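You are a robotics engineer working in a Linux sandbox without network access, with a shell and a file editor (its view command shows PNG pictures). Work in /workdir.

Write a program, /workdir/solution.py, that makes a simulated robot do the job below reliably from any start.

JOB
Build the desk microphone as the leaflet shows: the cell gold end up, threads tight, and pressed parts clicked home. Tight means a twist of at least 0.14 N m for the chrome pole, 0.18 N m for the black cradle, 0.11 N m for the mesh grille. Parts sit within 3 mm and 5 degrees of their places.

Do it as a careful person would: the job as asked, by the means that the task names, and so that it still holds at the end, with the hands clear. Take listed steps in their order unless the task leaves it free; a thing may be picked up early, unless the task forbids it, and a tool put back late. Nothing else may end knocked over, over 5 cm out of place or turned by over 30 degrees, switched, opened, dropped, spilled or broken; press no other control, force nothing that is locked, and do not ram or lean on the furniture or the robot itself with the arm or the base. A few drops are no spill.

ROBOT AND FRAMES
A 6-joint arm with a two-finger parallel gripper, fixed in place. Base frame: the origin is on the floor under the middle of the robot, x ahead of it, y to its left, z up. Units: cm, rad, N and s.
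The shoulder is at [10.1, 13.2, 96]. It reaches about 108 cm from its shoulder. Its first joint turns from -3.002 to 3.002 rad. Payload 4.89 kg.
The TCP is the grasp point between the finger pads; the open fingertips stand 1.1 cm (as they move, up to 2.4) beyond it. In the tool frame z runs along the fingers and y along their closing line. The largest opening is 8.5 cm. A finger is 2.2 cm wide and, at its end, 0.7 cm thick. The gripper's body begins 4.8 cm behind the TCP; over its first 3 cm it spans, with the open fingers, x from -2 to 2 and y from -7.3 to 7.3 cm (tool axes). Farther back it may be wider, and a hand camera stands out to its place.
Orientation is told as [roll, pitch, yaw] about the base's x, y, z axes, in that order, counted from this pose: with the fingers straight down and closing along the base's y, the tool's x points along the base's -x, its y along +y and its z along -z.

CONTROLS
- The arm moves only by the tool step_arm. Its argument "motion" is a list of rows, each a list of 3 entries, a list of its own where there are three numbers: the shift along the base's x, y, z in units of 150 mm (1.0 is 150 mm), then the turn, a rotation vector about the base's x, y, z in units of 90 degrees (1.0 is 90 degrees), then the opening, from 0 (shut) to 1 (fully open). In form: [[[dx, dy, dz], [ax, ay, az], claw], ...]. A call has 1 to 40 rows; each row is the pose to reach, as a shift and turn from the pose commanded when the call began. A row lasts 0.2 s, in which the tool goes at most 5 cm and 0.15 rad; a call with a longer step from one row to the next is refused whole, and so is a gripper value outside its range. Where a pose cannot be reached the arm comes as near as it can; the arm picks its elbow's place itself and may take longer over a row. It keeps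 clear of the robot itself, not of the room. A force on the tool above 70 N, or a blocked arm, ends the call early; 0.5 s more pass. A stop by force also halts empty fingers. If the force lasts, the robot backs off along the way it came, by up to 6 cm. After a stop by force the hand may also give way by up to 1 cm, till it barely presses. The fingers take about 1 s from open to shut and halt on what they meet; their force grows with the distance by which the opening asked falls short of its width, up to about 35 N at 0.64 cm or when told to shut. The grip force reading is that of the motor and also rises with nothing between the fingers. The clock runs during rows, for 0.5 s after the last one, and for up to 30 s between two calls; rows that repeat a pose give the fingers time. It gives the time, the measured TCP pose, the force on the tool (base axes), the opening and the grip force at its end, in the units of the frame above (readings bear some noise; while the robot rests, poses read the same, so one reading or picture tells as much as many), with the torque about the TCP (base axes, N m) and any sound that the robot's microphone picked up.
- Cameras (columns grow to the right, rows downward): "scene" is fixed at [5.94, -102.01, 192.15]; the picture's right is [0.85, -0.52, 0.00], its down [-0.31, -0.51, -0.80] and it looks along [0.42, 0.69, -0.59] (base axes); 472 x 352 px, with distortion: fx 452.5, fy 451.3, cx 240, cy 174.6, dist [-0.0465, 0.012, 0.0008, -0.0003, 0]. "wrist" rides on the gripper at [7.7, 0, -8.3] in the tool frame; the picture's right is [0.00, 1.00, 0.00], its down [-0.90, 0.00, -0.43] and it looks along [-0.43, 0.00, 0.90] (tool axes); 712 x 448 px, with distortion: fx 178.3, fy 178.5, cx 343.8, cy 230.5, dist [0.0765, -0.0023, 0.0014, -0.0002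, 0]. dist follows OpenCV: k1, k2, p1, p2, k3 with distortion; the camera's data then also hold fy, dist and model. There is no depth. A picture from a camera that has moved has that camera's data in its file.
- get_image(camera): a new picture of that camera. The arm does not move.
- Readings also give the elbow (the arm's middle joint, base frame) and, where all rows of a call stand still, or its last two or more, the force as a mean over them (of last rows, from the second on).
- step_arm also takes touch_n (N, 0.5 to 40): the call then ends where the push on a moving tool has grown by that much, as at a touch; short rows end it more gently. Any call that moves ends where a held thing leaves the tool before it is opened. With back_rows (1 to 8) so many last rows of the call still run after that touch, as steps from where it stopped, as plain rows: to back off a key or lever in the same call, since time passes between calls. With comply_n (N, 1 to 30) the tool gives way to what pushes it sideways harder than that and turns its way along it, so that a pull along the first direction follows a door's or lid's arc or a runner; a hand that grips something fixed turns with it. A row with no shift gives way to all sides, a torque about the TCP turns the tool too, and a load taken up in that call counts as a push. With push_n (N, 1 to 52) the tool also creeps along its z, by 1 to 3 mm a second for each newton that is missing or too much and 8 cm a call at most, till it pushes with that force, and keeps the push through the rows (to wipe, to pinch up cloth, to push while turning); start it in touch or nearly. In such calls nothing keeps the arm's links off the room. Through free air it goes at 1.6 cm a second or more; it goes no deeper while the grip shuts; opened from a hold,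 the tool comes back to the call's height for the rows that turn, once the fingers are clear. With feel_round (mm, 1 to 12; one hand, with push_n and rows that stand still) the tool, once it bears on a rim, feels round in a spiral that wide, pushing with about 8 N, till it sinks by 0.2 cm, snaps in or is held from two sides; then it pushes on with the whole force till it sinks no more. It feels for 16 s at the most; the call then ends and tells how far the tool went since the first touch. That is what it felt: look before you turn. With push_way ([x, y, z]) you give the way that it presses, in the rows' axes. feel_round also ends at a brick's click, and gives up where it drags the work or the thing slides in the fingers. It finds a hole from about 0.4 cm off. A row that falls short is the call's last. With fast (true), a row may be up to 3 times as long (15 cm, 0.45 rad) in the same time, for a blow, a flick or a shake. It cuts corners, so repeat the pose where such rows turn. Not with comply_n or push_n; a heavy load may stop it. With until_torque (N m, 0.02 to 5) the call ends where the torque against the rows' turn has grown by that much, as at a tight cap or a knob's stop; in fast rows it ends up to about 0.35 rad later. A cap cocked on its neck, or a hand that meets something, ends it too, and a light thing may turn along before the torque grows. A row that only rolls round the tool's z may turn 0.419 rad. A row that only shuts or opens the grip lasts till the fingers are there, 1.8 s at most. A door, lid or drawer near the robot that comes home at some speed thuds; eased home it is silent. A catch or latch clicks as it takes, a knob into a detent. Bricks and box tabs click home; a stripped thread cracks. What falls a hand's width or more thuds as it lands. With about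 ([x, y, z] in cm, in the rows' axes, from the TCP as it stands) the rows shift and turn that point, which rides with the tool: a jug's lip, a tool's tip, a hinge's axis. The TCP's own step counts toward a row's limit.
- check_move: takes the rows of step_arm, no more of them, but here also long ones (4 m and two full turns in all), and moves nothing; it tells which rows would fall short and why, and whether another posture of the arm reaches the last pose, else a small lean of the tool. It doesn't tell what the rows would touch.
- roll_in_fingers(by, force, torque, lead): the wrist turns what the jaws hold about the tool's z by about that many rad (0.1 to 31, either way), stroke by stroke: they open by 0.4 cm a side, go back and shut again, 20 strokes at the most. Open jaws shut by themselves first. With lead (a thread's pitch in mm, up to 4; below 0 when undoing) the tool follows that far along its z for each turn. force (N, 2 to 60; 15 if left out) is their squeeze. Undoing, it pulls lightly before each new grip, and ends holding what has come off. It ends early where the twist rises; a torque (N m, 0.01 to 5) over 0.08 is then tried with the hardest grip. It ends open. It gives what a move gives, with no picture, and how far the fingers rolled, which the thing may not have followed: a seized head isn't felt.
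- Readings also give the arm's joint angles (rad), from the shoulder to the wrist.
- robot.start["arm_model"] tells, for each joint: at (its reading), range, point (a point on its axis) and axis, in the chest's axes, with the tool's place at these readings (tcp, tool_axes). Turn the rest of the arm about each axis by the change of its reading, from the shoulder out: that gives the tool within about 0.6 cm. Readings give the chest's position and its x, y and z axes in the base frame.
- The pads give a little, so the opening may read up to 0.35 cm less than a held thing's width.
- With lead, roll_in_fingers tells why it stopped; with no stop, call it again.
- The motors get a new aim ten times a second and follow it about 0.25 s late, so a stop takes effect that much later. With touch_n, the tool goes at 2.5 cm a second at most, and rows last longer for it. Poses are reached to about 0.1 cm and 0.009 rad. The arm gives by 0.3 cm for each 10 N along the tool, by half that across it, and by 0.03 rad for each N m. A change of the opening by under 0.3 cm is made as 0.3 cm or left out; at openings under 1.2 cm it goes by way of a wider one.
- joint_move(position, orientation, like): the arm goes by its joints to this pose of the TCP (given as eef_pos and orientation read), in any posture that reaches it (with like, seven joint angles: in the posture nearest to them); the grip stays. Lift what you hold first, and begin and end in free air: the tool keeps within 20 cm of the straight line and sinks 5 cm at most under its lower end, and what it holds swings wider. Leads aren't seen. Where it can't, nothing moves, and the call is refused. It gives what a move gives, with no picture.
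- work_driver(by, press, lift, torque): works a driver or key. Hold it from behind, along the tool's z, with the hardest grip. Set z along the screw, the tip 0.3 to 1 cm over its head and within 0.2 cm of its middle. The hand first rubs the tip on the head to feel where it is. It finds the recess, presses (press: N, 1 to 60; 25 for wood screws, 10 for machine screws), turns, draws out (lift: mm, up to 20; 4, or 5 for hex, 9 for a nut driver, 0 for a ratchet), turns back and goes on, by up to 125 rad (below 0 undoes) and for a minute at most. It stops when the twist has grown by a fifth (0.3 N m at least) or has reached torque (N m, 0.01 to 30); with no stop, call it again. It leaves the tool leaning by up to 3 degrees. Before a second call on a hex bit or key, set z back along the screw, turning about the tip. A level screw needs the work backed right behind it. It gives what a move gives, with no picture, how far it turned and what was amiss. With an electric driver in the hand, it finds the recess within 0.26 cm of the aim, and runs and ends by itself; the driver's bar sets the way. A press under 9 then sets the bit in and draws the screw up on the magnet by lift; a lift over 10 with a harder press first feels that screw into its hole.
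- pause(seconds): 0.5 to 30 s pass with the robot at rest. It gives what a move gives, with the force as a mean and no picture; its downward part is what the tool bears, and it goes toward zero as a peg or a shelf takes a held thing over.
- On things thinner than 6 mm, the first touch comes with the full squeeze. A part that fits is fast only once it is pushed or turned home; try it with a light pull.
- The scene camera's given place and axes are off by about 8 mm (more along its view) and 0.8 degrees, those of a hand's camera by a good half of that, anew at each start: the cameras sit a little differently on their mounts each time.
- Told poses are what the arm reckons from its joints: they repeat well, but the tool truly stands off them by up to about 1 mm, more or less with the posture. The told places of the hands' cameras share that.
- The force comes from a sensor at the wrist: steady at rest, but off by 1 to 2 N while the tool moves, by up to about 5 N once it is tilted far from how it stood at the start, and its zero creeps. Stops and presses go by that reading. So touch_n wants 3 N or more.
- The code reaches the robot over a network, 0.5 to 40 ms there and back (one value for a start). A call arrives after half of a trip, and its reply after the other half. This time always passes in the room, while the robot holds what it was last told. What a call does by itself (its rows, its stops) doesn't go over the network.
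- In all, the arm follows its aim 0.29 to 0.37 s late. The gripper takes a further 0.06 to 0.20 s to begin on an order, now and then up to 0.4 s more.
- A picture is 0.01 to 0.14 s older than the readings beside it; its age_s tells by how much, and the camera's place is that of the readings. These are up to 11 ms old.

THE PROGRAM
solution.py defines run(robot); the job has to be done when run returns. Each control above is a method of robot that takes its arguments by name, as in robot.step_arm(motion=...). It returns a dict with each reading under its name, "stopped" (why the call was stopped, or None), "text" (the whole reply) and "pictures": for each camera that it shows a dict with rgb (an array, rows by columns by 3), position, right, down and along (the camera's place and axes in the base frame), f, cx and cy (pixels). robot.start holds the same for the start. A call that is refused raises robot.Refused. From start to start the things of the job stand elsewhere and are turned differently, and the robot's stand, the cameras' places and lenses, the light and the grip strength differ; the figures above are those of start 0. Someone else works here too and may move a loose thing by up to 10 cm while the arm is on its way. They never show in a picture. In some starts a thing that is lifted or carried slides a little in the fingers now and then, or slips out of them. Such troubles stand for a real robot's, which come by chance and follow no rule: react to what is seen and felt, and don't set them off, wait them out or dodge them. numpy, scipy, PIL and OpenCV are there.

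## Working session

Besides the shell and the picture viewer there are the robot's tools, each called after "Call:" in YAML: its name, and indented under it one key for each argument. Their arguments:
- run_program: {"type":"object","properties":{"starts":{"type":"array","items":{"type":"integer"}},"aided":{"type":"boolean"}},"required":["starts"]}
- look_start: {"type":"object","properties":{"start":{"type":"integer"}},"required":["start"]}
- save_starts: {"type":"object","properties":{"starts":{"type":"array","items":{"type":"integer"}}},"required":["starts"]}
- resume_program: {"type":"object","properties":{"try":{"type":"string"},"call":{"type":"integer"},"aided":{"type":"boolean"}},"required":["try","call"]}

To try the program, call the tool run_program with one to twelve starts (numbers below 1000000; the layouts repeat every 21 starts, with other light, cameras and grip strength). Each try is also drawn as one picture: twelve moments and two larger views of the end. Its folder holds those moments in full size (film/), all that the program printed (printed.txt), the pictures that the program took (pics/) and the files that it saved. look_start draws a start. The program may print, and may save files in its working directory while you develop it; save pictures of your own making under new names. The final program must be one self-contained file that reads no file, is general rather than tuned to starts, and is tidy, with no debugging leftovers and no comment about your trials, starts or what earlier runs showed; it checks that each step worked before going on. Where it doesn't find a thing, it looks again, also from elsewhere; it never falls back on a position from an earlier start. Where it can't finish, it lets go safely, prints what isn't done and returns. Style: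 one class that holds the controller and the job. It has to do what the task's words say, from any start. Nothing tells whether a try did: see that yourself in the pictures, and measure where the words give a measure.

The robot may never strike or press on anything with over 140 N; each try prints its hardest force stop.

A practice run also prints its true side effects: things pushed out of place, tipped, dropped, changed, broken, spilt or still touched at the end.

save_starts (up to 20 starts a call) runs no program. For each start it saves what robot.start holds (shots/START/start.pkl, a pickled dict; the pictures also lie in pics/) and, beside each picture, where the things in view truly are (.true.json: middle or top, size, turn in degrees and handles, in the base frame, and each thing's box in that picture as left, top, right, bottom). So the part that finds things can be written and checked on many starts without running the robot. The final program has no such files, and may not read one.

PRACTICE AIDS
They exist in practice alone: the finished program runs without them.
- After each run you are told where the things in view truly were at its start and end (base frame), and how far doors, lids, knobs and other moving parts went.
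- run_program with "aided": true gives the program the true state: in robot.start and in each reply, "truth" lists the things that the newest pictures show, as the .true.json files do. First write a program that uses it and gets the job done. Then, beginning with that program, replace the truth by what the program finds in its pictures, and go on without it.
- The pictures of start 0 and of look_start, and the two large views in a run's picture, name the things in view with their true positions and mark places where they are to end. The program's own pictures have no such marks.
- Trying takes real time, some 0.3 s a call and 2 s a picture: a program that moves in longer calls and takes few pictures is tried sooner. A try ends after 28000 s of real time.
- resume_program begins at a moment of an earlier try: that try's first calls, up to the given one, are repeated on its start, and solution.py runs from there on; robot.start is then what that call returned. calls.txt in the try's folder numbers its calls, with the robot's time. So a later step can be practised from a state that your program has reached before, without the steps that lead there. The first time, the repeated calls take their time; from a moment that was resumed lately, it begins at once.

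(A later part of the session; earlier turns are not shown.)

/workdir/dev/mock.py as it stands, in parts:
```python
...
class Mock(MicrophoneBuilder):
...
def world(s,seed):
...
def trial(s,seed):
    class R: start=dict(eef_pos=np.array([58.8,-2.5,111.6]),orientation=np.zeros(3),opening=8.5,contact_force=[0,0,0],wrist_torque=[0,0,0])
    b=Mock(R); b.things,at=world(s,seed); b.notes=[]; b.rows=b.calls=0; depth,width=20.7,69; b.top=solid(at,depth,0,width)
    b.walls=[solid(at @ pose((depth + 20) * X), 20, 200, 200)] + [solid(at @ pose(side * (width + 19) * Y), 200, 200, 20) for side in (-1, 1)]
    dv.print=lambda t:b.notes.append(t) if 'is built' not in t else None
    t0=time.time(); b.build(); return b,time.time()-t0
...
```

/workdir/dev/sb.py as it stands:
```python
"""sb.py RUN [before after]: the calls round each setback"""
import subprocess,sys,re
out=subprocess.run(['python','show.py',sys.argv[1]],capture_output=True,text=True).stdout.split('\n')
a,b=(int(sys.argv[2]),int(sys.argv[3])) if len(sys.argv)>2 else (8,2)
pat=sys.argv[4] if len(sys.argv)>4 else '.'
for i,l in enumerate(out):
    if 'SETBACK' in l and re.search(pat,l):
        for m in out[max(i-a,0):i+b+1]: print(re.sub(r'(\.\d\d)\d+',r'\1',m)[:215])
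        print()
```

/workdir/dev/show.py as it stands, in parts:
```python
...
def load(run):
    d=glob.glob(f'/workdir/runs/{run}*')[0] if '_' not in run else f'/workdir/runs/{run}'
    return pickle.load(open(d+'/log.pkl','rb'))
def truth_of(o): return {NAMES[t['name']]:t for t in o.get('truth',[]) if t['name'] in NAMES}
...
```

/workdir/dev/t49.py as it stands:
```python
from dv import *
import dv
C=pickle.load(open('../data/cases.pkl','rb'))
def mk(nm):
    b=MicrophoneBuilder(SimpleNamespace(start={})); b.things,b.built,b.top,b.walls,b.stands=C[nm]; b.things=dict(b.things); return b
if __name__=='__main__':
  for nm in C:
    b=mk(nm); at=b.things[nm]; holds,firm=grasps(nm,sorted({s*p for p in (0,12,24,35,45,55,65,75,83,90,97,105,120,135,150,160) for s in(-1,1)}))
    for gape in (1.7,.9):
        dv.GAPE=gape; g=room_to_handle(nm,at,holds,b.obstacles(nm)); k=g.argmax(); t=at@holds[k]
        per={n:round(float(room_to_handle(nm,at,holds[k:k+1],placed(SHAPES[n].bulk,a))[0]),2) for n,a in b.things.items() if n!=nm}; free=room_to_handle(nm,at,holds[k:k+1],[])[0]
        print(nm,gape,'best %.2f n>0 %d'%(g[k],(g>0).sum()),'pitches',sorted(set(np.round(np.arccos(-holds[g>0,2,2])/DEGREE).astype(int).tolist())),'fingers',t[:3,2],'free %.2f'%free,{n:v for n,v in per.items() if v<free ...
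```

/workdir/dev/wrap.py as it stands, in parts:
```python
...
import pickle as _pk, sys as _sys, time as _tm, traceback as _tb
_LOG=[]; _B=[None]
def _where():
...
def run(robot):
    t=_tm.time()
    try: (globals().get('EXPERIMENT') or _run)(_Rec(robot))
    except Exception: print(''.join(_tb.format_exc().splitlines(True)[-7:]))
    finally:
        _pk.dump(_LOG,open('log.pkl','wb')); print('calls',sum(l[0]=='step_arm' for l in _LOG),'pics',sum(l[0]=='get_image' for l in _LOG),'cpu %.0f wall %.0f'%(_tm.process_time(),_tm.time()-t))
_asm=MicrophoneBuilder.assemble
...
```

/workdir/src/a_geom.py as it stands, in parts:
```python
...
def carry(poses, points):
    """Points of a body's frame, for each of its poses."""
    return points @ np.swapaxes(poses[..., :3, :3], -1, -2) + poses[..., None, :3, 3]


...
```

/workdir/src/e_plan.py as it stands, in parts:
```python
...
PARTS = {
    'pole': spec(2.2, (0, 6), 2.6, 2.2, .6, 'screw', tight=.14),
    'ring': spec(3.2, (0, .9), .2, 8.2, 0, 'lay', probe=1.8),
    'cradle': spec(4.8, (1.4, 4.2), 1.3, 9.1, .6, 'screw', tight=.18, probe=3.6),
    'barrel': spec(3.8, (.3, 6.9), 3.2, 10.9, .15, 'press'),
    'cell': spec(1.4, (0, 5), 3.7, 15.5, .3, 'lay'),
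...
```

Call:
run_program:
  starts: [108,109,110,111,112,113,114,115,116,117,118,119]
  aided: true

```text
start 108: the program ran to its end; ended at 3796 s after 1222 calls; force stops 0; side effects: mk shield on the floor; picture: runs/034_start108/film.png
truly, at the start (base frame, cm): round stand base middle [78.6, 15.8, 81.7], turned -97.0 degrees; red damping ring middle [88.4, -8.4, 80.4], turned 175.0 degrees; green cell middle [71.6, 2.9, 82.5], turned -18.0 degrees; chrome pole middle [82.6, 2.0, 81.1], turned 119.0 degrees; black cradle middle [74.5, 29.1, 82.1], turned 121.0 degrees; microphone barrel middle [79.4, 39.2, 81.9], turned 174.0 degrees; gold topped capsule middle [71.5, 37.0, 81.5], turned -89.0 degrees; mesh grille middle [82.0, 29.1, 82.1], turned 114.0 degrees; pop shield middle [78.5, -17.4, 92.1], turned 1.0 degrees
truly, at the end (base frame, cm): round stand base middle [78.6, 15.6, 81.7], turned -98.0 degrees; red damping ring middle [78.5, 15.6, 88.7], turned -166.0 degrees; chrome pole middle [78.6, 15.6, 86.2], turned 35.0 degrees; black cradle middle [78.6, 15.6, 91.2], turned -119.0 degrees; microphone barrel middle [78.6, 15.6, 95.2], turned 151.0 degrees; mesh grille middle [78.6, 15.6, 100.6], turned 90.0 degrees; pop shield middle [34.1, -16.7, 0.6], turned 129.0 degrees; oak parts block middle [78.4, -12.2, 81.1], turned -89.0 degrees
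truly, parts that move: top sideboard drawer slides from 0 (shut) to 308 (open) mm: 0 at the start, 0 to 0 on the way, 0 at the end; left sideboard door turns from 0 (shut) to 108 (open) degrees: 0 at the start, 0 to 0 on the way, 0 at the end; right sideboard door turns from 0 (shut) to 108 (open) degrees: 0 at the start, 0 to 0 on the way, 0 at the end
ring: the ring has slipped
barrel: the barrel has slipped
grille: the grille has slipped
shield: the shield has slipped
shield: the shield is not where it was
shield: the shield is not where it was
shield: the shield is not where it was
shield: the shield is not where it was
shield: the shield is not where it was
shield: there is no clear way
shield: the shield is not where it was
Not done: shield.
calls 903 pics 315 cpu 587 wall 3499

start 109: the simulator could not run this start; take another

start 110: the program ran to its end; ended at 2071 s after 661 calls; force stops 0; side effects: none; picture: runs/034_start110/film.png
truly, at the start (base frame, cm): round stand base middle [83.0, 17.4, 81.7], turned 11.0 degrees; red damping ring middle [88.3, 4.0, 80.4], turned -19.0 degrees; green cell middle [77.2, 5.1, 82.5], turned 178.0 degrees; chrome pole middle [74.6, -4.9, 81.1], turned 100.0 degrees; black cradle middle [78.9, 33.1, 82.1], turned -79.0 degrees; microphone barrel middle [86.1, 41.6, 81.9], turned 12.0 degrees; gold topped capsule middle [76.3, 40.7, 81.5], turned 143.0 degrees; mesh grille middle [88.2, 32.0, 82.1], turned 47.0 degrees; pop shield middle [81.6, -9.0, 92.1], turned 1.0 degrees; oak parts block middle [81.5, -3.8, 81.1], turned -89.0 degrees
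truly, at the end (base frame, cm): round stand base middle [84.8, 21.6, 81.7], turned 11.0 degrees; red damping ring middle [84.8, 21.6, 88.7], turned -8.0 degrees; green cell middle [77.2, 5.1, 82.5], turned 178.0 degrees; chrome pole middle [84.8, 21.6, 86.2], turned -89.0 degrees; black cradle middle [84.8, 21.6, 91.2], turned 162.0 degrees; microphone barrel middle [103.5, -11.9, 81.9], turned -128.0 degrees; gold topped capsule middle [76.3, 40.7, 81.5], turned 143.0 degrees; mesh grille middle [87.0, 37.7, 82.2], turned 102.0 degrees; pop shield middle [81.6, -9.0, 92.1], turned 1.0 degrees; oak parts block middle [81.5, -3.8, 81.1], turned -89.0 degrees
truly, parts that move: top sideboard drawer slides from 0 (shut) to 308 (open) mm: 0 at the start, 0 to 0 on the way, 0 at the end; left sideboard door turns from 0 (shut) to 108 (open) degrees: 0 at the start, 0 to 0 on the way, 0 at the end
pole: the base is not where it was
cradle: the cradle has slipped
barrel: the barrel has slipped
barrel: the barrel cannot be got at
barrel: the barrel cannot be got at
barrel: the barrel cannot be got at
barrel: the barrel cannot be got at
barrel: the barrel cannot be got at
barrel: the barrel cannot be got at
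barrel: the barrel cannot be got at
Not done: barrel, cell, capsule, grille, shield.
calls 486 pics 173 cpu 411 wall 2768

start 111: the program did not end by itself; ended at 1504 s after 562 calls; force stops 0; side effects: none; picture: runs/034_start111/film.png
truly, at the start (base frame, cm): round stand base middle [79.7, 20.7, 81.7], turned -95.0 degrees; red damping ring middle [88.0, -4.0, 80.4], turned -90.0 degrees; green cell middle [84.4, -12.4, 82.5], turned -136.0 degrees; chrome pole middle [73.1, 9.4, 81.1], turned 11.0 degrees; black cradle middle [85.6, 44.1, 82.1], turned 2.0 degrees; microphone barrel middle [77.5, 50.7, 81.9], turned 93.0 degrees; gold topped capsule middle [78.8, 42.6, 81.5], turned -80.0 degrees; mesh grille middle [82.3, 34.6, 82.1], turned 173.0 degrees; pop shield middle [78.7, -9.7, 92.1], turned 3.0 degrees; oak parts block middle [78.4, -4.5, 81.1], turned -87.0 degrees
truly, at the end (base frame, cm): round stand base middle [79.8, 20.7, 81.7], turned -95.0 degrees; red damping ring middle [79.9, 20.8, 88.7], turned -92.0 degrees; green cell middle [88.1, -6.2, 82.5], turned -151.0 degrees; chrome pole middle [79.8, 20.7, 86.2], turned -55.0 degrees; black cradle middle [79.8, 20.7, 91.2], turned 143.0 degrees; microphone barrel middle [79.8, 20.7, 95.2], turned -147.0 degrees; gold topped capsule middle [78.8, 42.6, 81.5], turned -80.0 degrees; mesh grille middle [82.3, 34.6, 82.1], turned 173.0 degrees; pop shield middle [78.7, -9.7, 92.1], turned 3.0 degrees; pencil middle [97.3, -3.4, 88.9], turned -29.0 degrees; pen middle [97.6, -6.5, 87.5], turned 29.0 degrees; oak parts block middle [78.4, -4.5, 81.1], turned -87.0 degrees; pen middle [99.9, -7.8, 87.5], turned 91.0 degrees; marker pen middle [100.3,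 -3.3, 87.1], turned 17.0 degrees; pencil middle [102.8, -6.6, 88.9], turned 150.0 degrees; pen middle [102.5, -3.6, 87.5], turned -152.0 degrees
truly, parts that move: top sideboard drawer slides from 0 (shut) to 308 (open) mm: 0 at the start, 0 to 0 on the way, 0 at the end; left sideboard door turns from 0 (shut) to 108 (open) degrees: 0 at the start, 0 to 0 on the way, 0 at the end
barrel: the barrel has slipped
barrel: the arm has fallen short
cell: the cell has slipped

start 112: the simulator could not run this start; take another

start 113: the simulator could not run this start; take another

start 114: the program ran to its end; ended at 2341 s after 776 calls; force stops 0; side effects: none; picture: runs/034_start114/film.png
truly, at the start (base frame, cm): round stand base middle [84.4, 10.0, 81.7], turned -99.0 degrees; red damping ring middle [92.1, -11.8, 80.4], turned 162.0 degrees; green cell middle [79.5, -18.9, 82.5], turned -125.0 degrees; chrome pole middle [78.9, -10.0, 81.1], turned -86.0 degrees; black cradle middle [81.9, 48.6, 82.1], turned -177.0 degrees; microphone barrel middle [86.0, 40.9, 81.9], turned -167.0 degrees; gold topped capsule middle [85.9, 22.6, 81.5], turned 178.0 degrees; mesh grille middle [87.0, 32.4, 82.1], turned -147.0 degrees; pop shield middle [84.8, -13.1, 92.1], turned -4.0 degrees; oak parts block middle [85.1, -8.0, 81.1], turned -94.0 degrees
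truly, at the end (base frame, cm): round stand base middle [84.5, 9.8, 81.7], turned -99.0 degrees; red damping ring middle [84.6, 9.8, 88.7], turned -171.0 degrees; chrome pole middle [84.5, 9.8, 86.2], turned 28.0 degrees; black cradle middle [84.5, 9.8, 91.2], turned -122.0 degrees; microphone barrel middle [84.5, 9.8, 95.2], turned 149.0 degrees; mesh grille middle [84.5, 9.8, 100.6], turned -80.0 degrees; pop shield middle [83.6, 4.4, 93.1], turned 83.0 degrees
truly, parts that move: top sideboard drawer slides from 0 (shut) to 308 (open) mm: 0 at the start, 0 to 0 on the way, 0 at the end; left sideboard door turns from 0 (shut) to 108 (open) degrees: 0 at the start, 0 to 0 on the way, 0 at the end
capsule: the capsule has slipped
capsule: the capsule has slipped
The microphone is built.
calls 638 pics 136 cpu 286 wall 2548

start 115: the program ran to its end; ended at 3854 s after 1235 calls; force stops 0; side effects: none; picture: runs/034_start115/film.png
truly, at the start (base frame, cm): round stand base middle [81.7, 15.3, 81.7], turned 67.0 degrees; red damping ring middle [94.5, -7.3, 80.4], turned -178.0 degrees; green cell middle [102.1, -19.1, 82.5], turned -146.0 degrees; chrome pole middle [75.4, -8.3, 81.1], turned -136.0 degrees; black cradle middle [76.2, -0.9, 82.1], turned 70.0 degrees; microphone barrel middle [80.1, 40.9, 81.9], turned -103.0 degrees; gold topped capsule middle [86.4, 38.8, 81.5], turned 11.0 degrees; mesh grille middle [88.0, 29.3, 82.1], turned 65.0 degrees; pop shield middle [83.0, -17.3, 92.1], turned -2.0 degrees
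truly, at the end (base frame, cm): round stand base middle [81.6, 15.3, 81.7], turned 67.0 degrees; red damping ring middle [81.5, 15.3, 88.7], turned 166.0 degrees; chrome pole middle [81.6, 15.3, 86.2], turned -53.0 degrees; black cradle middle [81.6, 15.3, 91.2], turned 32.0 degrees; microphone barrel middle [81.6, 15.3, 95.2], turned -94.0 degrees; mesh grille middle [81.6, 15.3, 100.6], turned 23.0 degrees; pop shield middle [95.1, 4.4, 82.3], turned 3.0 degrees
truly, parts that move: top sideboard drawer slides from 0 (shut) to 308 (open) mm: 0 at the start, 0 to 0 on the way, 0 at the end; left sideboard door turns from 0 (shut) to 108 (open) degrees: 0 at the start, 0 to 0 on the way, 0 at the end
cradle: the cradle has slipped
grille: the grille has slipped
shield: the shield has slipped
shield: the shield cannot be got at
shield: the shield is not where it was
shield: the shield cannot be got at
shield: the fingers have not got hold of the shield
shield: the fingers have not got hold of the shield
shield: the shield is not where it was
shield: the shield is not where it was
Not done: shield.
calls 923 pics 309 cpu 841 wall 3857

start 116: the program ran to its end; ended at 2683 s after 867 calls; force stops 0; side effects: none; picture: runs/034_start116/film.png
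truly, at the start (base frame, cm): round stand base middle [78.2, 10.6, 81.7], turned 14.0 degrees; red damping ring middle [85.2, -10.0, 80.4], turned -109.0 degrees; green cell middle [78.9, -2.2, 82.5], turned -27.0 degrees; chrome pole middle [71.5, -9.9, 81.1], turned -50.0 degrees; black cradle middle [74.6, 24.2, 82.1], turned -74.0 degrees; microphone barrel middle [69.8, 41.4, 81.9], turned -31.0 degrees; gold topped capsule middle [73.3, 32.2, 81.5], turned -21.0 degrees; mesh grille middle [82.5, 32.7, 82.1], turned 97.0 degrees; pop shield middle [77.9, -17.7, 92.1], turned -1.0 degrees
truly, at the end (base frame, cm): round stand base middle [78.3, 10.5, 81.7], turned 12.0 degrees; red damping ring middle [78.3, 10.5, 88.7], turned -73.0 degrees; chrome pole middle [78.3, 10.5, 86.2], turned -22.0 degrees; black cradle middle [78.3, 10.5, 91.2], turned 59.0 degrees; microphone barrel middle [78.3, 10.5, 95.2], turned -88.0 degrees; mesh grille middle [78.3, 10.5, 100.6], turned 13.0 degrees; pop shield middle [83.6, 11.7, 93.1], turned 12.0 degrees
truly, parts that move: top sideboard drawer slides from 0 (shut) to 308 (open) mm: 0 at the start, 0 to 0 on the way, 0 at the end; left sideboard door turns from 0 (shut) to 108 (open) degrees: 0 at the start, 0 to 0 on the way, 0 at the end
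grille: the grille has slipped
shield: the shield has slipped
The microphone is built.
calls 707 pics 158 cpu 465 wall 3017

start 117: the program ran to its end; ended at 2484 s after 821 calls; force stops 0; side effects: none; picture: runs/034_start117/film.png
truly, at the start (base frame, cm): round stand base middle [78.8, 9.8, 81.7], turned -77.0 degrees; red damping ring middle [72.7, 31.0, 80.4], turned -56.0 degrees; green cell middle [75.2, -7.4, 82.5], turned 120.0 degrees; chrome pole middle [85.3, -7.8, 81.1], turned 79.0 degrees; black cradle middle [73.2, 44.1, 82.1], turned -47.0 degrees; microphone barrel middle [81.2, 35.3, 81.9], turned -154.0 degrees; gold topped capsule middle [70.5, 22.4, 81.5], turned -177.0 degrees; mesh grille middle [80.4, 25.7, 82.1], turned 91.0 degrees; pop shield middle [74.0, -23.0, 92.1], turned 0.0 degrees; oak parts block middle [74.0, -17.8, 81.1], turned -90.0 degrees
truly, at the end (base frame, cm): round stand base middle [78.9, 9.6, 81.7], turned -77.0 degrees; red damping ring middle [78.8, 9.6, 88.7], turned -60.0 degrees; chrome pole middle [78.9, 9.6, 86.2], turned -50.0 degrees; black cradle middle [78.9, 9.6, 91.2], turned 75.0 degrees; microphone barrel middle [78.9, 9.6, 95.2], turned 168.0 degrees; mesh grille middle [78.9, 9.6, 100.6], turned 17.0 degrees; pop shield middle [80.2, 4.3, 93.1], turned 103.0 degrees; oak parts block middle [73.9, -17.8, 81.1], turned -90.0 degrees
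truly, parts that move: top sideboard drawer slides from 0 (shut) to 308 (open) mm: 0 at the start, 0 to 0 on the way, 0 at the end; left sideboard door turns from 0 (shut) to 108 (open) degrees: 0 at the start, 0 to 0 on the way, 0 at the end
pole: the pole has slipped
grille: the grille has slipped
shield: the shield has slipped
The microphone is built.
calls 667 pics 151 cpu 315 wall 2588

start 118: the program ran to its end; ended at 2803 s after 889 calls; force stops 0; side effects: none; picture: runs/034_start118/film.png
truly, at the start (base frame, cm): round stand base middle [80.4, 16.4, 81.7], turned -91.0 degrees; red damping ring middle [88.3, -7.1, 80.4], turned 33.0 degrees; green cell middle [83.4, -2.9, 82.5], turned 77.0 degrees; chrome pole middle [82.5, 6.6, 81.1], turned 3.0 degrees; black cradle middle [72.6, 38.5, 82.1], turned -101.0 degrees; microphone barrel middle [82.7, 44.5, 81.9], turned -123.0 degrees; gold topped capsule middle [74.1, 48.2, 81.5], turned 19.0 degrees; mesh grille middle [80.0, 35.0, 82.6], turned -94.0 degrees; pop shield middle [73.9, -9.2, 92.1], turned -17.0 degrees
truly, at the end (base frame, cm): round stand base middle [80.3, 16.3, 81.7], turned -91.0 degrees; red damping ring middle [80.3, 16.3, 88.7], turned 12.0 degrees; chrome pole middle [80.3, 16.3, 86.2], turned 9.0 degrees; black cradle middle [80.3, 16.3, 91.2], turned 6.0 degrees; microphone barrel middle [80.3, 16.3, 95.2], turned -141.0 degrees; mesh grille middle [80.3, 16.3, 100.6], turned 49.0 degrees; pop shield middle [80.3, 10.8, 93.1], turned 93.0 degrees; oak parts block middle [75.4, -4.2, 81.1], turned -107.0 degrees
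truly, parts that move: top sideboard drawer slides from 0 (shut) to 308 (open) mm: 0 at the start, 0 to 0 on the way, 0 at the end; left sideboard door turns from 0 (shut) to 108 (open) degrees: 0 at the start, 0 to 0 on the way, 0 at the end
ring: the ring has slipped
cell: the cell has slipped
shield: the shield has slipped
shield: the shield does not go in
shield: the socket is not to be seen
The microphone is built.
calls 704 pics 182 cpu 346 wall 2834

start 119: the simulator could not run this start; take another
```

```bash
cd /workdir; ls -la runs/034_start111 runs/034_start109 2>&1 | head -30; tail -3 runs/034_start111/calls.txt | cut -c1-250; cat runs/034_start111/printed.txt; free -m; df -h /workdir | tail -1; du -sh runs; cat /sys/fs/cgroup/memory.events 2>/dev/null; cat /tmp/m1.txt /tmp/m2.txt | tail -24
```

```text
runs/034_start109:
total 148
drwxr-xr-x   4 agent agent  4096 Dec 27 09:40 .
drwxr-xr-x 120 agent agent  4096 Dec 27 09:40 ..
drwxr-xr-x   2 agent agent 36864 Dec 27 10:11 .link
drwxr-xr-x   2 agent agent 12288 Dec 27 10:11 pics
-rw-r--r--   1 agent agent    58 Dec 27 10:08 printed.txt
-rw-r--r--   1 agent agent 85717 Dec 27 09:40 solution.py

runs/034_start111:
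total 1660
drwxr-xr-x   4 agent agent    4096 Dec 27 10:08 .
drwxr-xr-x 120 agent agent    4096 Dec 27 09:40 ..
-rw-r--r--   1 agent agent   11962 Jan  1  1970 calls.txt
drwxr-xr-x   2 agent agent    4096 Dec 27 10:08 film
-rw-r--r--   1 agent agent 1571164 Jan  1  1970 film.png
drwxr-xr-x   2 agent agent   12288 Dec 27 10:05 pics
-rw-r--r--   1 agent agent      91 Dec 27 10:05 printed.txt
-rw-r--r--   1 agent agent   85717 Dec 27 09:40 solution.py
560 1500.4 s get_image
561 1503.6 s step_arm
562 1503.6 s get_image
barrel: the barrel has slipped
barrel: the arm has fallen short
cell: the cell has slipped
               total        used        free      shared  buff/cache   available
Mem:            3987         407        3092          13         741        3580
Swap:              0           0           0
/dev/vda        252G   16G   67G  19% /
14G	runs
14/1 119s rows 3858 carry 343 peril 0.15 lay barrel; lay grille
16/1 68s rows 3575 carry 297 peril 0.19 lay pole
18/1 367s rows 5788 carry 310 peril 0.09 lay pole; pole: the pole cannot be stood up; Not done: pole, ring, cradle, barrel, cell, capsule, grille, shield.
20/1 56s rows 4095 carry 410 peril 0.15 lay grille
1/0 50s rows 3896 carry 392 peril 0.17 lay pole; lay barrel
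3/0 43s rows 3847 carry 330 peril 0.15 lay barrel
5/0 57s rows 3907 carry 358 peril 0.20 lay grille
7/0 61s rows 3813 carry 359 peril 0.22 lay pole; lay barrel
9/0 46s rows 4011 carry 409 peril 0.21 lay barrel
11/0 66s rows 4098 carry 354 peril 0.16 lay pole; lay grille
13/0 50s rows 3865 carry 362 peril 0.12 lay pole; lay barrel
15/0 72s rows 4140 carry 372 peril 0.11 lay pole; lay grille
17/0 51s rows 3836 carry 367 peril 0.16 lay grille
19/0 384s rows 3840 carry 394 peril 0.22 lay barrel; lay grille
1/1 494s rows 3617 carry 382 peril 0.18 lay pole; lay grille
3/1 479s rows 3878 carry 338 peril 0.14 lay pole
5/1 685s rows 3919 carry 410 peril 0.30 lay grille
7/1 813s rows 4703 carry 414 peril 0.27 pole: the pole cannot be got at; lay pole; lay barrel
9/1 198s rows 4199 carry 458 peril 0.23 lay barrel
11/1 182s rows 4867 carry 418 peril 0.17 pole: the pole cannot be stood up; lay barrel; lay grille
13/1 94s rows 3687 carry 333 peril 0.14 lay pole
15/1 121s rows 3840 carry 299 peril 0.12 lay pole
17/1 98s rows 4040 carry 427 peril 0.16 lay barrel; lay grille
19/1 112s rows 3842 carry 400 peril 0.18 lay pole; lay barrel; lay grille
```

```bash
cd /workdir; dmesg 2>/dev/null | tail -5; cat runs/034_start109/printed.txt runs/034_start112/printed.txt runs/034_start113/printed.txt runs/034_start119/printed.txt; grep -v "^[0-9]*/0" /tmp/m1.txt; cd dev; cat > t55.py <<'E'
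from mock import *
import resource
b,t=trial(int(sys.argv[1]),int(sys.argv[2])); print(t,b.notes); sys.stdout.write('%s peak MB %d\n'%(b.notes,resource.getrusage(0).ru_maxrss//1024))
E
export OMP_NUM_THREADS=1; python t55.py 3 0 & /usr/bin/time -f "%M KB" python sv1.py "[3]"; wait
```

```text
pole: the pole has slipped
shield: the shield has slipped
pole: the pole has slipped
pole: the pole is not where it was
pole: the pole is not where it was
pole: the pole is not where it was
pole: the pole is not where it was
pole: the fingers have not got hold of the pole
ring: the ring cannot be got at
grille: the grille is not where it was
grille: the grille has slipped
shield: the shield has slipped
capsule: the capsule does not go in
grille: the grille has slipped
shield: the shield has slipped
0/1 486s rows 3589 carry 340 peril 0.15 lay grille
2/1 567s rows 3967 carry 379 peril 0.17 lay grille
4/1 1031s rows 3735 carry 361 peril 0.17 lay pole; lay grille
6/1 306s rows 4061 carry 405 peril 0.22 lay barrel
8/1 166s rows 4436 carry 376 peril 0.12 pole: the pole cannot be stood up; lay barrel
10/1 30s rows 3032 carry 182 peril 0.17 cell: the cell is not where it was; cell: the cell is not to be seen; Not done: cell, capsule, grille, shield.
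12/1 56s rows 3583 carry 325 peril 0.16 
14/1 119s rows 3858 carry 343 peril 0.15 lay barrel; lay grille
16/1 68s rows 3575 carry 297 peril 0.19 lay pole
18/1 367s rows 5788 carry 310 peril 0.09 lay pole; pole: the pole cannot be stood up; Not done: pole, ring, cradle, barrel, cell, capsule, grille, shield.
20/1 56s rows 4095 carry 410 peril 0.15 lay grille
36.34793257713318 ['lay barrel']
['lay barrel'] peak MB 247bash: /usr/bin/time: No such file or directory
```

```bash
cd /workdir/dev; python - <<'E'
s=open('wrap.py').read()
s=s.replace("_LOG=[]; _B=[None]","""class _Log:
    f=None; n={}
    def append(s,e):
        s.f=s.f or open('log.pkl','wb'); _pk.dump(e,s.f); s.f.flush(); s.n[e[0]]=s.n.get(e[0],0)+1
_LOG=_Log(); _B=[None]""")
s=s.replace("""        _pk.dump(_LOG,open('log.pkl','wb')); print('calls',sum(l[0]=='step_arm' for l in _LOG),'pics',sum(l[0]=='get_image' for l in _LOG),'cpu %.0f wall %.0f'%(_tm.process_time(),_tm.time()-t))""",
"""        import resource; print('pics',_LOG.n.get('get_image'),'cpu %.0f MB %d'%(_tm.process_time(),resource.getrusage(0).ru_maxrss//1024))""")
open('wrap.py','w').write(s)
s=open('show.py').read()
s=s.replace("    return pickle.load(open(d+'/log.pkl','rb'))","""    f=open(d+'/log.pkl','rb'); log=pickle.load(f)
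    if isinstance(log,list): return log
    log=[log]
    try:
        while True: log.append(pickle.load(f))
    except Exception: return log""")
open('show.py','w').write(s)
E
cat > t56.py <<'E'
from mock import *
import mock
s,seed=int(sys.argv[1]),int(sys.argv[2])
A,top=world(s,seed); inv=np.linalg.inv(A['leaflet'])
for n,a in A.items(): sys.stdout.write('%s %s  leaflet-frame %s\n'%(n,a[:3,3],carry(inv,a[None,:3,3])[0]))
sd=Mock.set_down
def f(self,goal,*a):
    sys.stdout.write('set_down %s %s up %.2f\n'%(self.name,goal[:3,3],goal[2,2])); sd(self,goal,*a)
Mock.set_down=f
dv.PARTS_=dict(PARTS)
fx=Mock.fix
def g(self,name):
    if name==sys.argv[3]: raise SystemExit
    fx(self,name)
Mock.fix=g
dv.ATTEMPTS=2
b,t=trial(s,seed); sys.stdout.write(str(b.notes))
E
export OMP_NUM_THREADS=1; (python t56.py 18 1 pole > /tmp/a.txt &  python t56.py 8 1 pole > /tmp/b.txt; wait); cat /tmp/a.txt /tmp/b.txt
```

```text
base [89.19 16.98 80.  ]  leaflet-frame [-20.98  -4.23   0.  ]
ring [82.07  5.59 80.  ]  leaflet-frame [-27.99 -15.69   0.  ]
cell [94.23 -5.13 80.  ]  leaflet-frame [-15.73 -26.3    0.  ]
pole [96.63  6.07 80.94]  leaflet-frame [-13.43 -15.07   0.94]
cradle [84.39 30.3  80.  ]  leaflet-frame [-25.9    9.05   0.  ]
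barrel [87.66 51.09 81.75]  leaflet-frame [-22.82  29.87   1.75]
capsule [84.5  38.96 80.  ]  leaflet-frame [-25.86  17.71   0.  ]
grille [93.93 32.29 80.  ]  leaflet-frame [-16.38  11.12   0.  ]
shield [87.29 -9.28 80.8 ]  leaflet-frame [-22.64 -30.51   0.8 ]
block [87.43 -4.08 80.  ]  leaflet-frame [-22.55 -25.31   0.  ]
leaflet [110.2   21.02  80.  ]  leaflet-frame [ 0. -0.  0.]
fern [104.39  61.99  80.  ]  leaflet-frame [-6.19 40.91  0.  ]
pen pot [109.58  -6.18  80.  ]  leaflet-frame [ -0.37 -27.2    0.  ]
books [ 97.45 -36.86  80.  ]  leaflet-frame [-12.21 -58.     0.  ]
set_down pole [ 82.12 -11.99  81.09] up 0.00
set_down pole [ 92.12 -15.71  80.  ] up 1.00
set_down pole [ 92.12 -15.71  80.  ] up 1.00
set_down pole [ 92.12 -15.71  80.  ] up 1.00
set_down pole [ 92.12 -15.71  80.  ] up 1.00
set_down pole [ 92.12 -15.71  80.  ] up 1.00
set_down pole [ 92.12 -15.71  80.  ] up 1.00
set_down pole [ 92.12 -15.71  80.  ] up 1.00
['lay pole', 'pole: the pole cannot be stood up', 'pole: the pole cannot be stood up', 'Not done: pole, ring, cradle, barrel, cell, capsule, grille, shield.']base [82.45  4.52 80.  ]  leaflet-frame [-20.44  -8.04   0.  ]
ring [ 74.71 -11.89  80.  ]  leaflet-frame [-27.71 -24.67   0.  ]
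cell [89.5  -6.64 80.  ]  leaflet-frame [-13.07 -19.    -0.  ]
pole [86.5  -7.67 81.19]  leaflet-frame [-16.05 -20.12   1.19]
cradle [77.68 26.26 80.  ]  leaflet-frame [-25.82  13.55   0.  ]
barrel [87.82 26.77 81.94]  leaflet-frame [-15.71  14.35   1.94]
capsule [88.65 15.83 80.  ]  leaflet-frame [-14.57   3.44   0.  ]
grille [80.08 41.01 82.18]  leaflet-frame [-23.85  28.36   2.18]
shield [ 80.31 -26.71  80.8 ]  leaflet-frame [-21.69 -39.33   0.8 ]
leaflet [103.11  11.98  80.  ]  leaflet-frame [ 0. -0.  0.]
fern [97.89 48.66 80.  ]  leaflet-frame [-6.26 36.51  0.  ]
block [ 80.95 -21.54  80.  ]  leaflet-frame [-21.2  -34.14   0.  ]
pen pot [101.76 -19.59  80.  ]  leaflet-frame [ -0.45 -31.6    0.  ]
books [ 89.05 -50.04  80.  ]  leaflet-frame [-12.29 -62.39   0.  ]
set_down pole [ 90.39 -23.07  80.  ] up 1.00
set_down pole [ 90.39 -23.07  80.  ] up 1.00
set_down pole [ 90.39 -23.07  80.  ] up 1.00
set_down pole [ 90.39 -23.07  80.  ] up 1.00
set_down pole [ 90.39 -23.07  80.  ] up 1.00
set_down pole [ 90.39 -23.07  80.  ] up 1.00
set_down pole [ 90.3  -25.07  80.  ] up 1.00
```

```bash
cd /workdir/dev; export OMP_NUM_THREADS=1; cat > t57.py <<'E'
from mock import *
s,seed=int(sys.argv[1]),int(sys.argv[2])
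A,top=world(s,seed); inv=np.linalg.inv(A['leaflet'])
for n,a in A.items(): sys.stdout.write('%s %s  leaflet-frame %s\n'%(n,a[:3,3],carry(inv,a[None,:3,3])[0]))
E
python t57.py 10 1; python t57.py 7 1; cat t48.py; python t48.py 034_start110:barrel 034_start115:shield
```

```text
base [85.14 15.42 80.  ]  leaflet-frame [-22.5  -2.7   0. ]
ring [99.33 -6.38 80.  ]  leaflet-frame [ -8.88 -24.85  -0.  ]
cell [106.79 -18.2   80.  ]  leaflet-frame [ -1.72 -36.87   0.  ]
pole [82.24 -5.54 81.04]  leaflet-frame [-25.94 -23.58   1.04]
cradle [83.91  3.76 80.  ]  leaflet-frame [-24.03 -14.32   0.  ]
barrel [83.68 35.93 81.85]  leaflet-frame [-23.44  17.84   1.85]
capsule [89.63 38.95 80.  ]  leaflet-frame [-17.41  20.71   0.  ]
grille [89.91 27.93 82.15]  leaflet-frame [-17.42   9.68   2.15]
shield [ 87.27 -17.13  80.8 ]  leaflet-frame [-21.2 -35.3   0.8]
leaflet [107.57  18.7   80.  ]  leaflet-frame [ 0. -0.  0.]
fern [100.35  58.53  80.  ]  leaflet-frame [-6.2 40.   0. ]
block [ 87.34 -11.93  80.  ]  leaflet-frame [-21.  -30.1   0. ]
pen pot [109.08  -9.27  80.  ]  leaflet-frame [  0.8 -28.    0. ]
books [ 98.58 -40.55  80.  ]  leaflet-frame [-10.5 -59.    0. ]
base [87.57 11.68 80.  ]  leaflet-frame [-22.3  -4.3   0. ]
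ring [ 94.87 -24.77  80.  ]  leaflet-frame [-15.01 -40.75   0.  ]
cell [ 90.71 -14.62  80.  ]  leaflet-frame [-19.16 -30.6    0.  ]
pole [ 97.43 -14.83  81.12]  leaflet-frame [-12.44 -30.81   1.12]
cradle [83.29 24.99 80.  ]  leaflet-frame [-26.57   9.01  -0.  ]
barrel [92.02 33.08 81.8 ]  leaflet-frame [-17.84  17.1    1.8 ]
capsule [89.55 40.51 80.  ]  leaflet-frame [-20.31  24.53   0.  ]
grille [90.4  28.42 80.  ]  leaflet-frame [-19.46  12.44   0.  ]
shield [ 84.38 -15.82  80.8 ]  leaflet-frame [-25.5 -31.8   0.8]
block [ 85.07 -10.72  80.  ]  leaflet-frame [-24.8 -26.7   0. ]
leaflet [109.87  15.98  80.  ]  leaflet-frame [0. 0. 0.]
fern [102.55  52.78  80.  ]  leaflet-frame [-7.3 36.8  0. ]
pen pot [109.58 -15.22  80.  ]  leaflet-frame [ -0.3 -31.2   0. ]
books [ 98.29 -46.22  80.  ]  leaflet-frame [-11.6 -62.2   0. ]
"""t48.py RUN:part ... : last close views with the noted pose"""
from show import *
rows=[]
for a in sys.argv[1:]:
    run,nm=a.split(':'); log=load(run); V=views_of(log,nm+'.*inspect')
    T={}; [T.update(truth_of(l[2])) for l in log if l[0]=='get_image']
    V=[v for v in V if length(middle(SHAPES[nm],v.st['things'][nm])-T[nm]['centre'])<4][-3:] or V[-3:]
    st=[l[4] for l in log if l[0]=='setback'][-1]; at=st['things'].get(nm,V[-1].st['things'][nm])
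    print(a,T[nm],'noted',middle(SHAPES[nm],at),at[:3,2],[v.k for v in V])
    rows.append(np.hstack([overlay(v,[(SHAPES[nm],at)],centre=T[nm]['centre'],half=16 if nm=='shield' else 9,size=260) for v in (V*3)[:3]]))
rows+=[0*rows[0]]*(len(rows)%2)
cv2.imwrite('/tmp/a.png',np.vstack([np.hstack(rows[i:i+2]) for i in range(0,len(rows),2)]))
034_start110:barrel {'name': 'microphone barrel', 'centre': [103.5, -11.9, 81.9], 'size': [3.8, 3.8, 8.6], 'yaw': -128.0, 'tilt': 90, 'foot_top_z': [79.2, 84.6]} noted [103.51 -11.95  81.88] [ 0.81 -0.59  0.  ] [653, 655, 657]
034_start115:shield {'name': 'pop shield', 'centre': [95.1, 4.4, 82.3], 'size': [1.6, 8.0, 22.7], 'yaw': 3.0, 'tilt': 81, 'foot_top_z': [76.9, 87.8]} noted [95.98  4.22 80.79] [ 0.24 -0.97  0.  ] [1214, 1216, 1218]
```

```bash
cd /workdir/dev; export OMP_NUM_THREADS=1; python sb.py 034_start115 5 0 "shield" | cut -c1-200 | tail -60
```

```text
812 (shield)/offer/travel 23  t2427 [ 90.44  13.38 102.87] q6 1.03 F [0.7, 0.0, -1.1] Tz 0.01 w 1.6 
813 (shield)/offer/travel 1  t2428 [ 89.91  15.81 102.86] q6 0.97 F [-0.1, 0.3, -0.6] Tz 0.05 w 1.6 
814 (shield)/offer/travel 1  t2430 [ 89.85  15.82 102.81] q6 0.97 F [0.3, 0.1, -0.3] Tz 0.03 w 2.45 heard: thud
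815 (shield)/offer/travel 2  t2431 [ 89.85  15.82 102.81] q6 0.97 F [0.2, -0.1, -0.3] Tz 0.04 w 2.45 
816 (shield)/offer/travel 1  t2432 [ 89.85  15.82 102.81] q6 0.97 F [0.2, 0.0, -0.5] Tz 0.05 w 0.0 
816 (shield)/offer/travel SETBACK ('the shield has slipped',)

867 hield)/offer/fetch_shield/inspect/make_out FIT shield moved [-4.1 -1.2  7.9] 14.4deg err [ 4.2  3.9 -8.2] tilt 81 col 2.49 lin 0.36 area 5732
867 hield)/offer/fetch_shield/inspect/make_out FIT shield moved [ -1.5  10.9 -14.9] 28.4deg err [  77.7 -104.9  -30.9] tilt 81 col 2.46 lin 0.24 area 4015
867 hield)/offer/fetch_shield/inspect/make_out FIT shield moved [-2.4 -3.5 -7.8] 17.8deg err [ 89.8 -87.9 -33. ] tilt 81 col 2.47 lin 0.28 area 4065
867 hield)/offer/fetch_shield/inspect/make_out FIT shield moved [ 0.9 -1.4  0.2] 4.1deg err [ 5.1  2.5 -8. ] tilt 81 col 2.56 lin 0.36 area 5215
867 hield)/offer/fetch_shield/inspect/make_out FIT shield moved [ 2.2  3.4 -7.9] 15.6deg err [  79.9 -101.5  -38.8] tilt 81 col 2.51 lin 0.27 area 4387
867 (shield)/offer/fetch_shield/shift SETBACK ('the shield cannot be got at',)

913 hield)/offer/fetch_shield/inspect/make_out FIT shield moved [-7.1 -4.7 10.7] 12.6deg err [ 5.4  1.7 -5.4] tilt 81 col 2.35 lin 0.38 area 5589
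913 hield)/offer/fetch_shield/inspect/make_out FIT shield moved [ -9.4  -2.8 -13.6] 14.4deg err [ 88.8 -89.4 -29.7] tilt 81 col 2.25 lin 0.26 area 4966
913 hield)/offer/fetch_shield/inspect/make_out FIT shield moved [-2.3 -2.6  3.2] 4.7deg err [ 90.1 -94.    1.6] tilt 81 col 2.18 lin 0.33 area 5070
913 hield)/offer/fetch_shield/inspect/make_out FIT shield moved [-0.3  1.3  0.3] 4.3deg err [ 5.1  2.9 -5.2] tilt 81 col 2.41 lin 0.39 area 5702
913 hield)/offer/fetch_shield/inspect/make_out FIT shield moved [ 1.1  5.6 -1.3] 12.6deg err [ 89.9 -83.9 -31. ] tilt 81 col 2.35 lin 0.26 area 3822
913 (shield)/offer/fetch_shield/inspect SETBACK ('the shield is not where it was',)

980 hield)/offer/fetch_shield/inspect/make_out FIT shield moved [-2.2  2.3 -6.4] 23.4deg err [  76.7 -121.3  -22.5] tilt 81 col 2.87 lin 0.25 area 5628
980 hield)/offer/fetch_shield/inspect/make_out FIT shield moved [-6.8 -0.7  9.5] 20.9deg err [ 8.4  3.8 -6.6] tilt 81 col 2.77 lin 0.41 area 8438
980 hield)/offer/fetch_shield/inspect/make_out FIT shield moved [-0.2 -0.2  0.7] 2.1deg err [ 5.   2.5 -4.2] tilt 81 col 2.73 lin 0.41 area 12273
980 hield)/offer/fetch_shield/inspect/make_out FIT shield moved [ 3.  -0.5 -1.3] 5.9deg err [  79.7 -121.8  -23.8] tilt 81 col 2.84 lin 0.25 area 5434
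980 hield)/offer/fetch_shield/inspect/make_out FIT shield moved [ 0.7  0.3 -0.2] 3.5deg err [ 9.2  4.2 -6.8] tilt 81 col 2.77 lin 0.40 area 11892
980 (shield)/offer/fetch_shield/shift SETBACK ('the shield cannot be got at',)

1029 ch_shield/shift/take/close_on/settle/glide 4  t3204 [93.04 11.72 85.01] q6 -1.80 F [-1.1, 0.7, 1.0] Tz 0.0 w 3.32 
1030 ch_shield/shift/take/close_on/settle/glide 4  t3205 [93.12 11.82 85.  ] q6 -1.81 F [-1.3, 0.9, 1.5] Tz -0.02 w 3.32 
1031 ch_shield/shift/take/close_on/feel_towards 11 touch_n=4 t3207 [93.25 11.92 84.67] q6 -1.81 F [-0.5, 1.3, 0.7] Tz -0.03 w 3.32 row 3: touch
1032 ffer/fetch_shield/shift/take/close_on/grip 1  t3208 [93.22 11.89 84.71] q6 -1.81 F [-0.9, 1.5, 0.5] Tz -0.03 w 3.32 
1033 fer/fetch_shield/shift/take/close_on/glide 4  t3210 [93.08 11.79 85.09] q6 -1.80 F [-1.3, 1.8, 0.4] Tz -0.05 w 3.32 
1033 (shield)/offer/fetch_shield/shift/take/close_on SETBACK ('the fingers have not got hold of the shield',)

1091 ch_shield/shift/take/close_on/settle/glide 4  t3423 [93.25 11.82 85.02] q6 -1.87 F [-1.4, 1.2, 1.3] Tz -0.05 w 3.32 
1092 ch_shield/shift/take/close_on/settle/glide 4  t3425 [93.16 11.76 85.02] q6 -1.86 F [-0.9, 1.3, 0.8] Tz -0.05 w 3.32 
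1093 ch_shield/shift/take/close_on/feel_towards 10 touch_n=4 t3426 [93.38 11.93 84.28] q6 -1.85 F [-1.2, 1.1, 0.3] Tz -0.03 w 3.32 row 4: touch
1094 ffer/fetch_shield/shift/take/close_on/grip 1  t3427 [93.38 11.92 84.28] q6 -1.85 F [-1.3, 1.1, 1.2] Tz -0.04 w 3.32 
1095 fer/fetch_shield/shift/take/close_on/glide 4  t3429 [93.2  11.84 85.1 ] q6 -1.85 F [-1.3, 1.4, -0.3] Tz -0.06 w 3.32 
1095 (shield)/offer/fetch_shield/shift/take/close_on SETBACK ('the fingers have not got hold of the shield',)

1166 hield)/offer/fetch_shield/inspect/make_out FIT shield moved [-9.1 -0.7  7.4] 9.9deg err [11.   5.8 -7.6] tilt 81 col 2.79 lin 0.38 area 6273
1166 hield)/offer/fetch_shield/inspect/make_out FIT shield moved [15.7 11.9 -1.6] 34.8deg err [  67.4 -119.8  -16.7] tilt 81 col 2.87 lin 0.23 area 10389
1166 hield)/offer/fetch_shield/inspect/make_out FIT shield moved [ 1.9  0.5 -0.9] 8.9deg err [ 7.9  5.3 -5.8] tilt 81 col 2.85 lin 0.38 area 13435
1166 hield)/offer/fetch_shield/inspect/make_out FIT shield moved [-1.9  1.5  0.9] 12.9deg err [ 9.1  7.2 -6.8] tilt 81 col 2.83 lin 0.38 area 8754
1166 hield)/offer/fetch_shield/inspect/make_out FIT shield moved [1.9 0.1 1.5] 4.3deg err [  69.3 -119.8  -15.2] tilt 81 col 2.85 lin 0.24 area 9231
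1166 (shield)/offer/fetch_shield/inspect SETBACK ('the shield is not where it was',)

1230 hield)/offer/fetch_shield/inspect/make_out FIT shield moved [-5.  -2.4  8.8] 11.8deg err [ 4.2  1.1 -6.2] tilt 81 col 2.67 lin 0.44 area 6531
1230 hield)/offer/fetch_shield/inspect/make_out FIT shield moved [-3.6 -2.6 15.7] 7.3deg err [  87.1 -105.3    0.6] tilt 81 col 2.49 lin 0.32 area 4955
1230 hield)/offer/fetch_shield/inspect/make_out FIT shield moved [ 1.5 -3.8 -3.8] 3.2deg err [ 94.5 -89.5  -4.3] tilt 81 col 2.37 lin 0.32 area 5138
1230 hield)/offer/fetch_shield/inspect/make_out FIT shield moved [-1.3 -0.1  2.8] 17.0deg err [ 2.9  1.1 -3.5] tilt 81 col 2.61 lin 0.45 area 7343
1230 hield)/offer/fetch_shield/inspect/make_out FIT shield moved [-2.5 -1.4  7.7] 12.6deg err [  84.6 -106.7    8.3] tilt 81 col 2.39 lin 0.35 area 5439
1230 (shield)/offer/fetch_shield/inspect SETBACK ('the shield is not where it was',)
```

View /tmp/a.png

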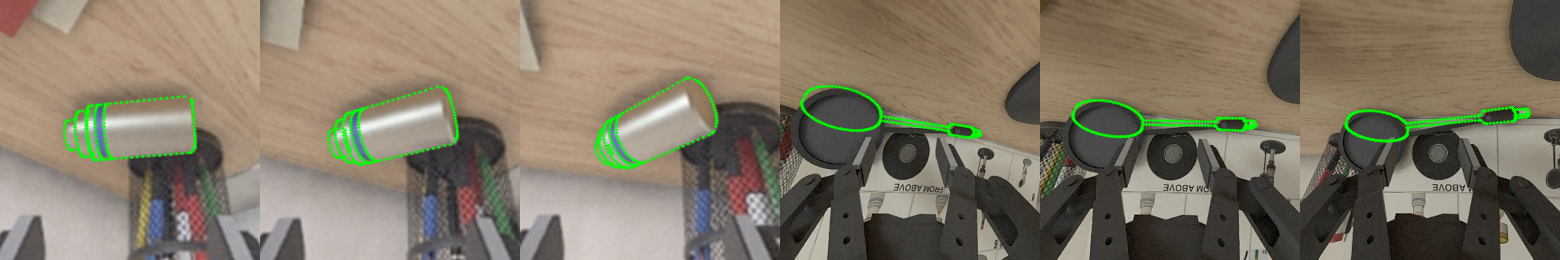

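```bash
cd /workdir/dev; cp -r ../src ../data/src_v34; cat cases.py; cat t51.py
```

```text
from show import *
def builder(run):
    log=load(run); st=[l[4] for l in log if l[0]=='setback'][-1]
    b=MicrophoneBuilder(SimpleNamespace(start={})); b.things=dict(st['things']); b.built=list(st['built'])
    V=views_of(log,'tour')[:8]; at,depth,width,_=b.top=find_top(V,b.things['leaflet'])
    b.walls=[solid(at @ pose((depth + 20) * X), 20, 200, 200)] + [solid(at @ pose(side * (width + 19) * Y), 200, 200, 20) for side in (-1, 1)]
    first=[l[4]['things']['shield'] for l in log if l[4] and 'shield' in l[4].get('things',{})][0]; b.stands=list(first@spins(12))
    return b,log
if __name__=='__main__':
    C={}
    for run,nm in (('032_start78','ring'),('032_start82','pole'),('032_start83','shield'),('032_start89','barrel')):
        b,log=builder(run)
        if nm=='pole': b.things[nm]=lying([97.8,12.3],np.pi/2,SHAPES[nm])
        if nm=='ring':
            out=unit((np.array([86.5,.4,80])-b.things['base'][:3,3])); R=turn(17*DEGREE*np.cross(Z,out)); b.things[nm]=pose(np.array([86.5,.4,80.9])-.45*R[:,2],R)
        C[nm]=(b.things,b.built,b.top,b.walls,b.stands)
    pickle.dump(C,open('../data/cases.pkl','wb'))
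from t49 import *
for nm in C:
    b=mk(nm); b.stands=b.stands[:1] and list(b.stands[0]@spins(8))
    for sb in (1,2,4):
        b.setbacks=sb; t=time.time(); S=shrunk(b.obstacles(nm), np.clip(.15 * (sb - 1), 0, .45)); p=b.plan_standing(nm,S); k='stand'
        if not p and nm!='ring': p=b.plan_laying(nm,S); k='lay'
        print(nm,sb,p and (k,p[1][:3,3],p[1][:3,2],'pitch %.0f'%(np.arccos(-p[0][2,2])/DEGREE)),'%.0fs'%(time.time()-t))
        if p: break
```

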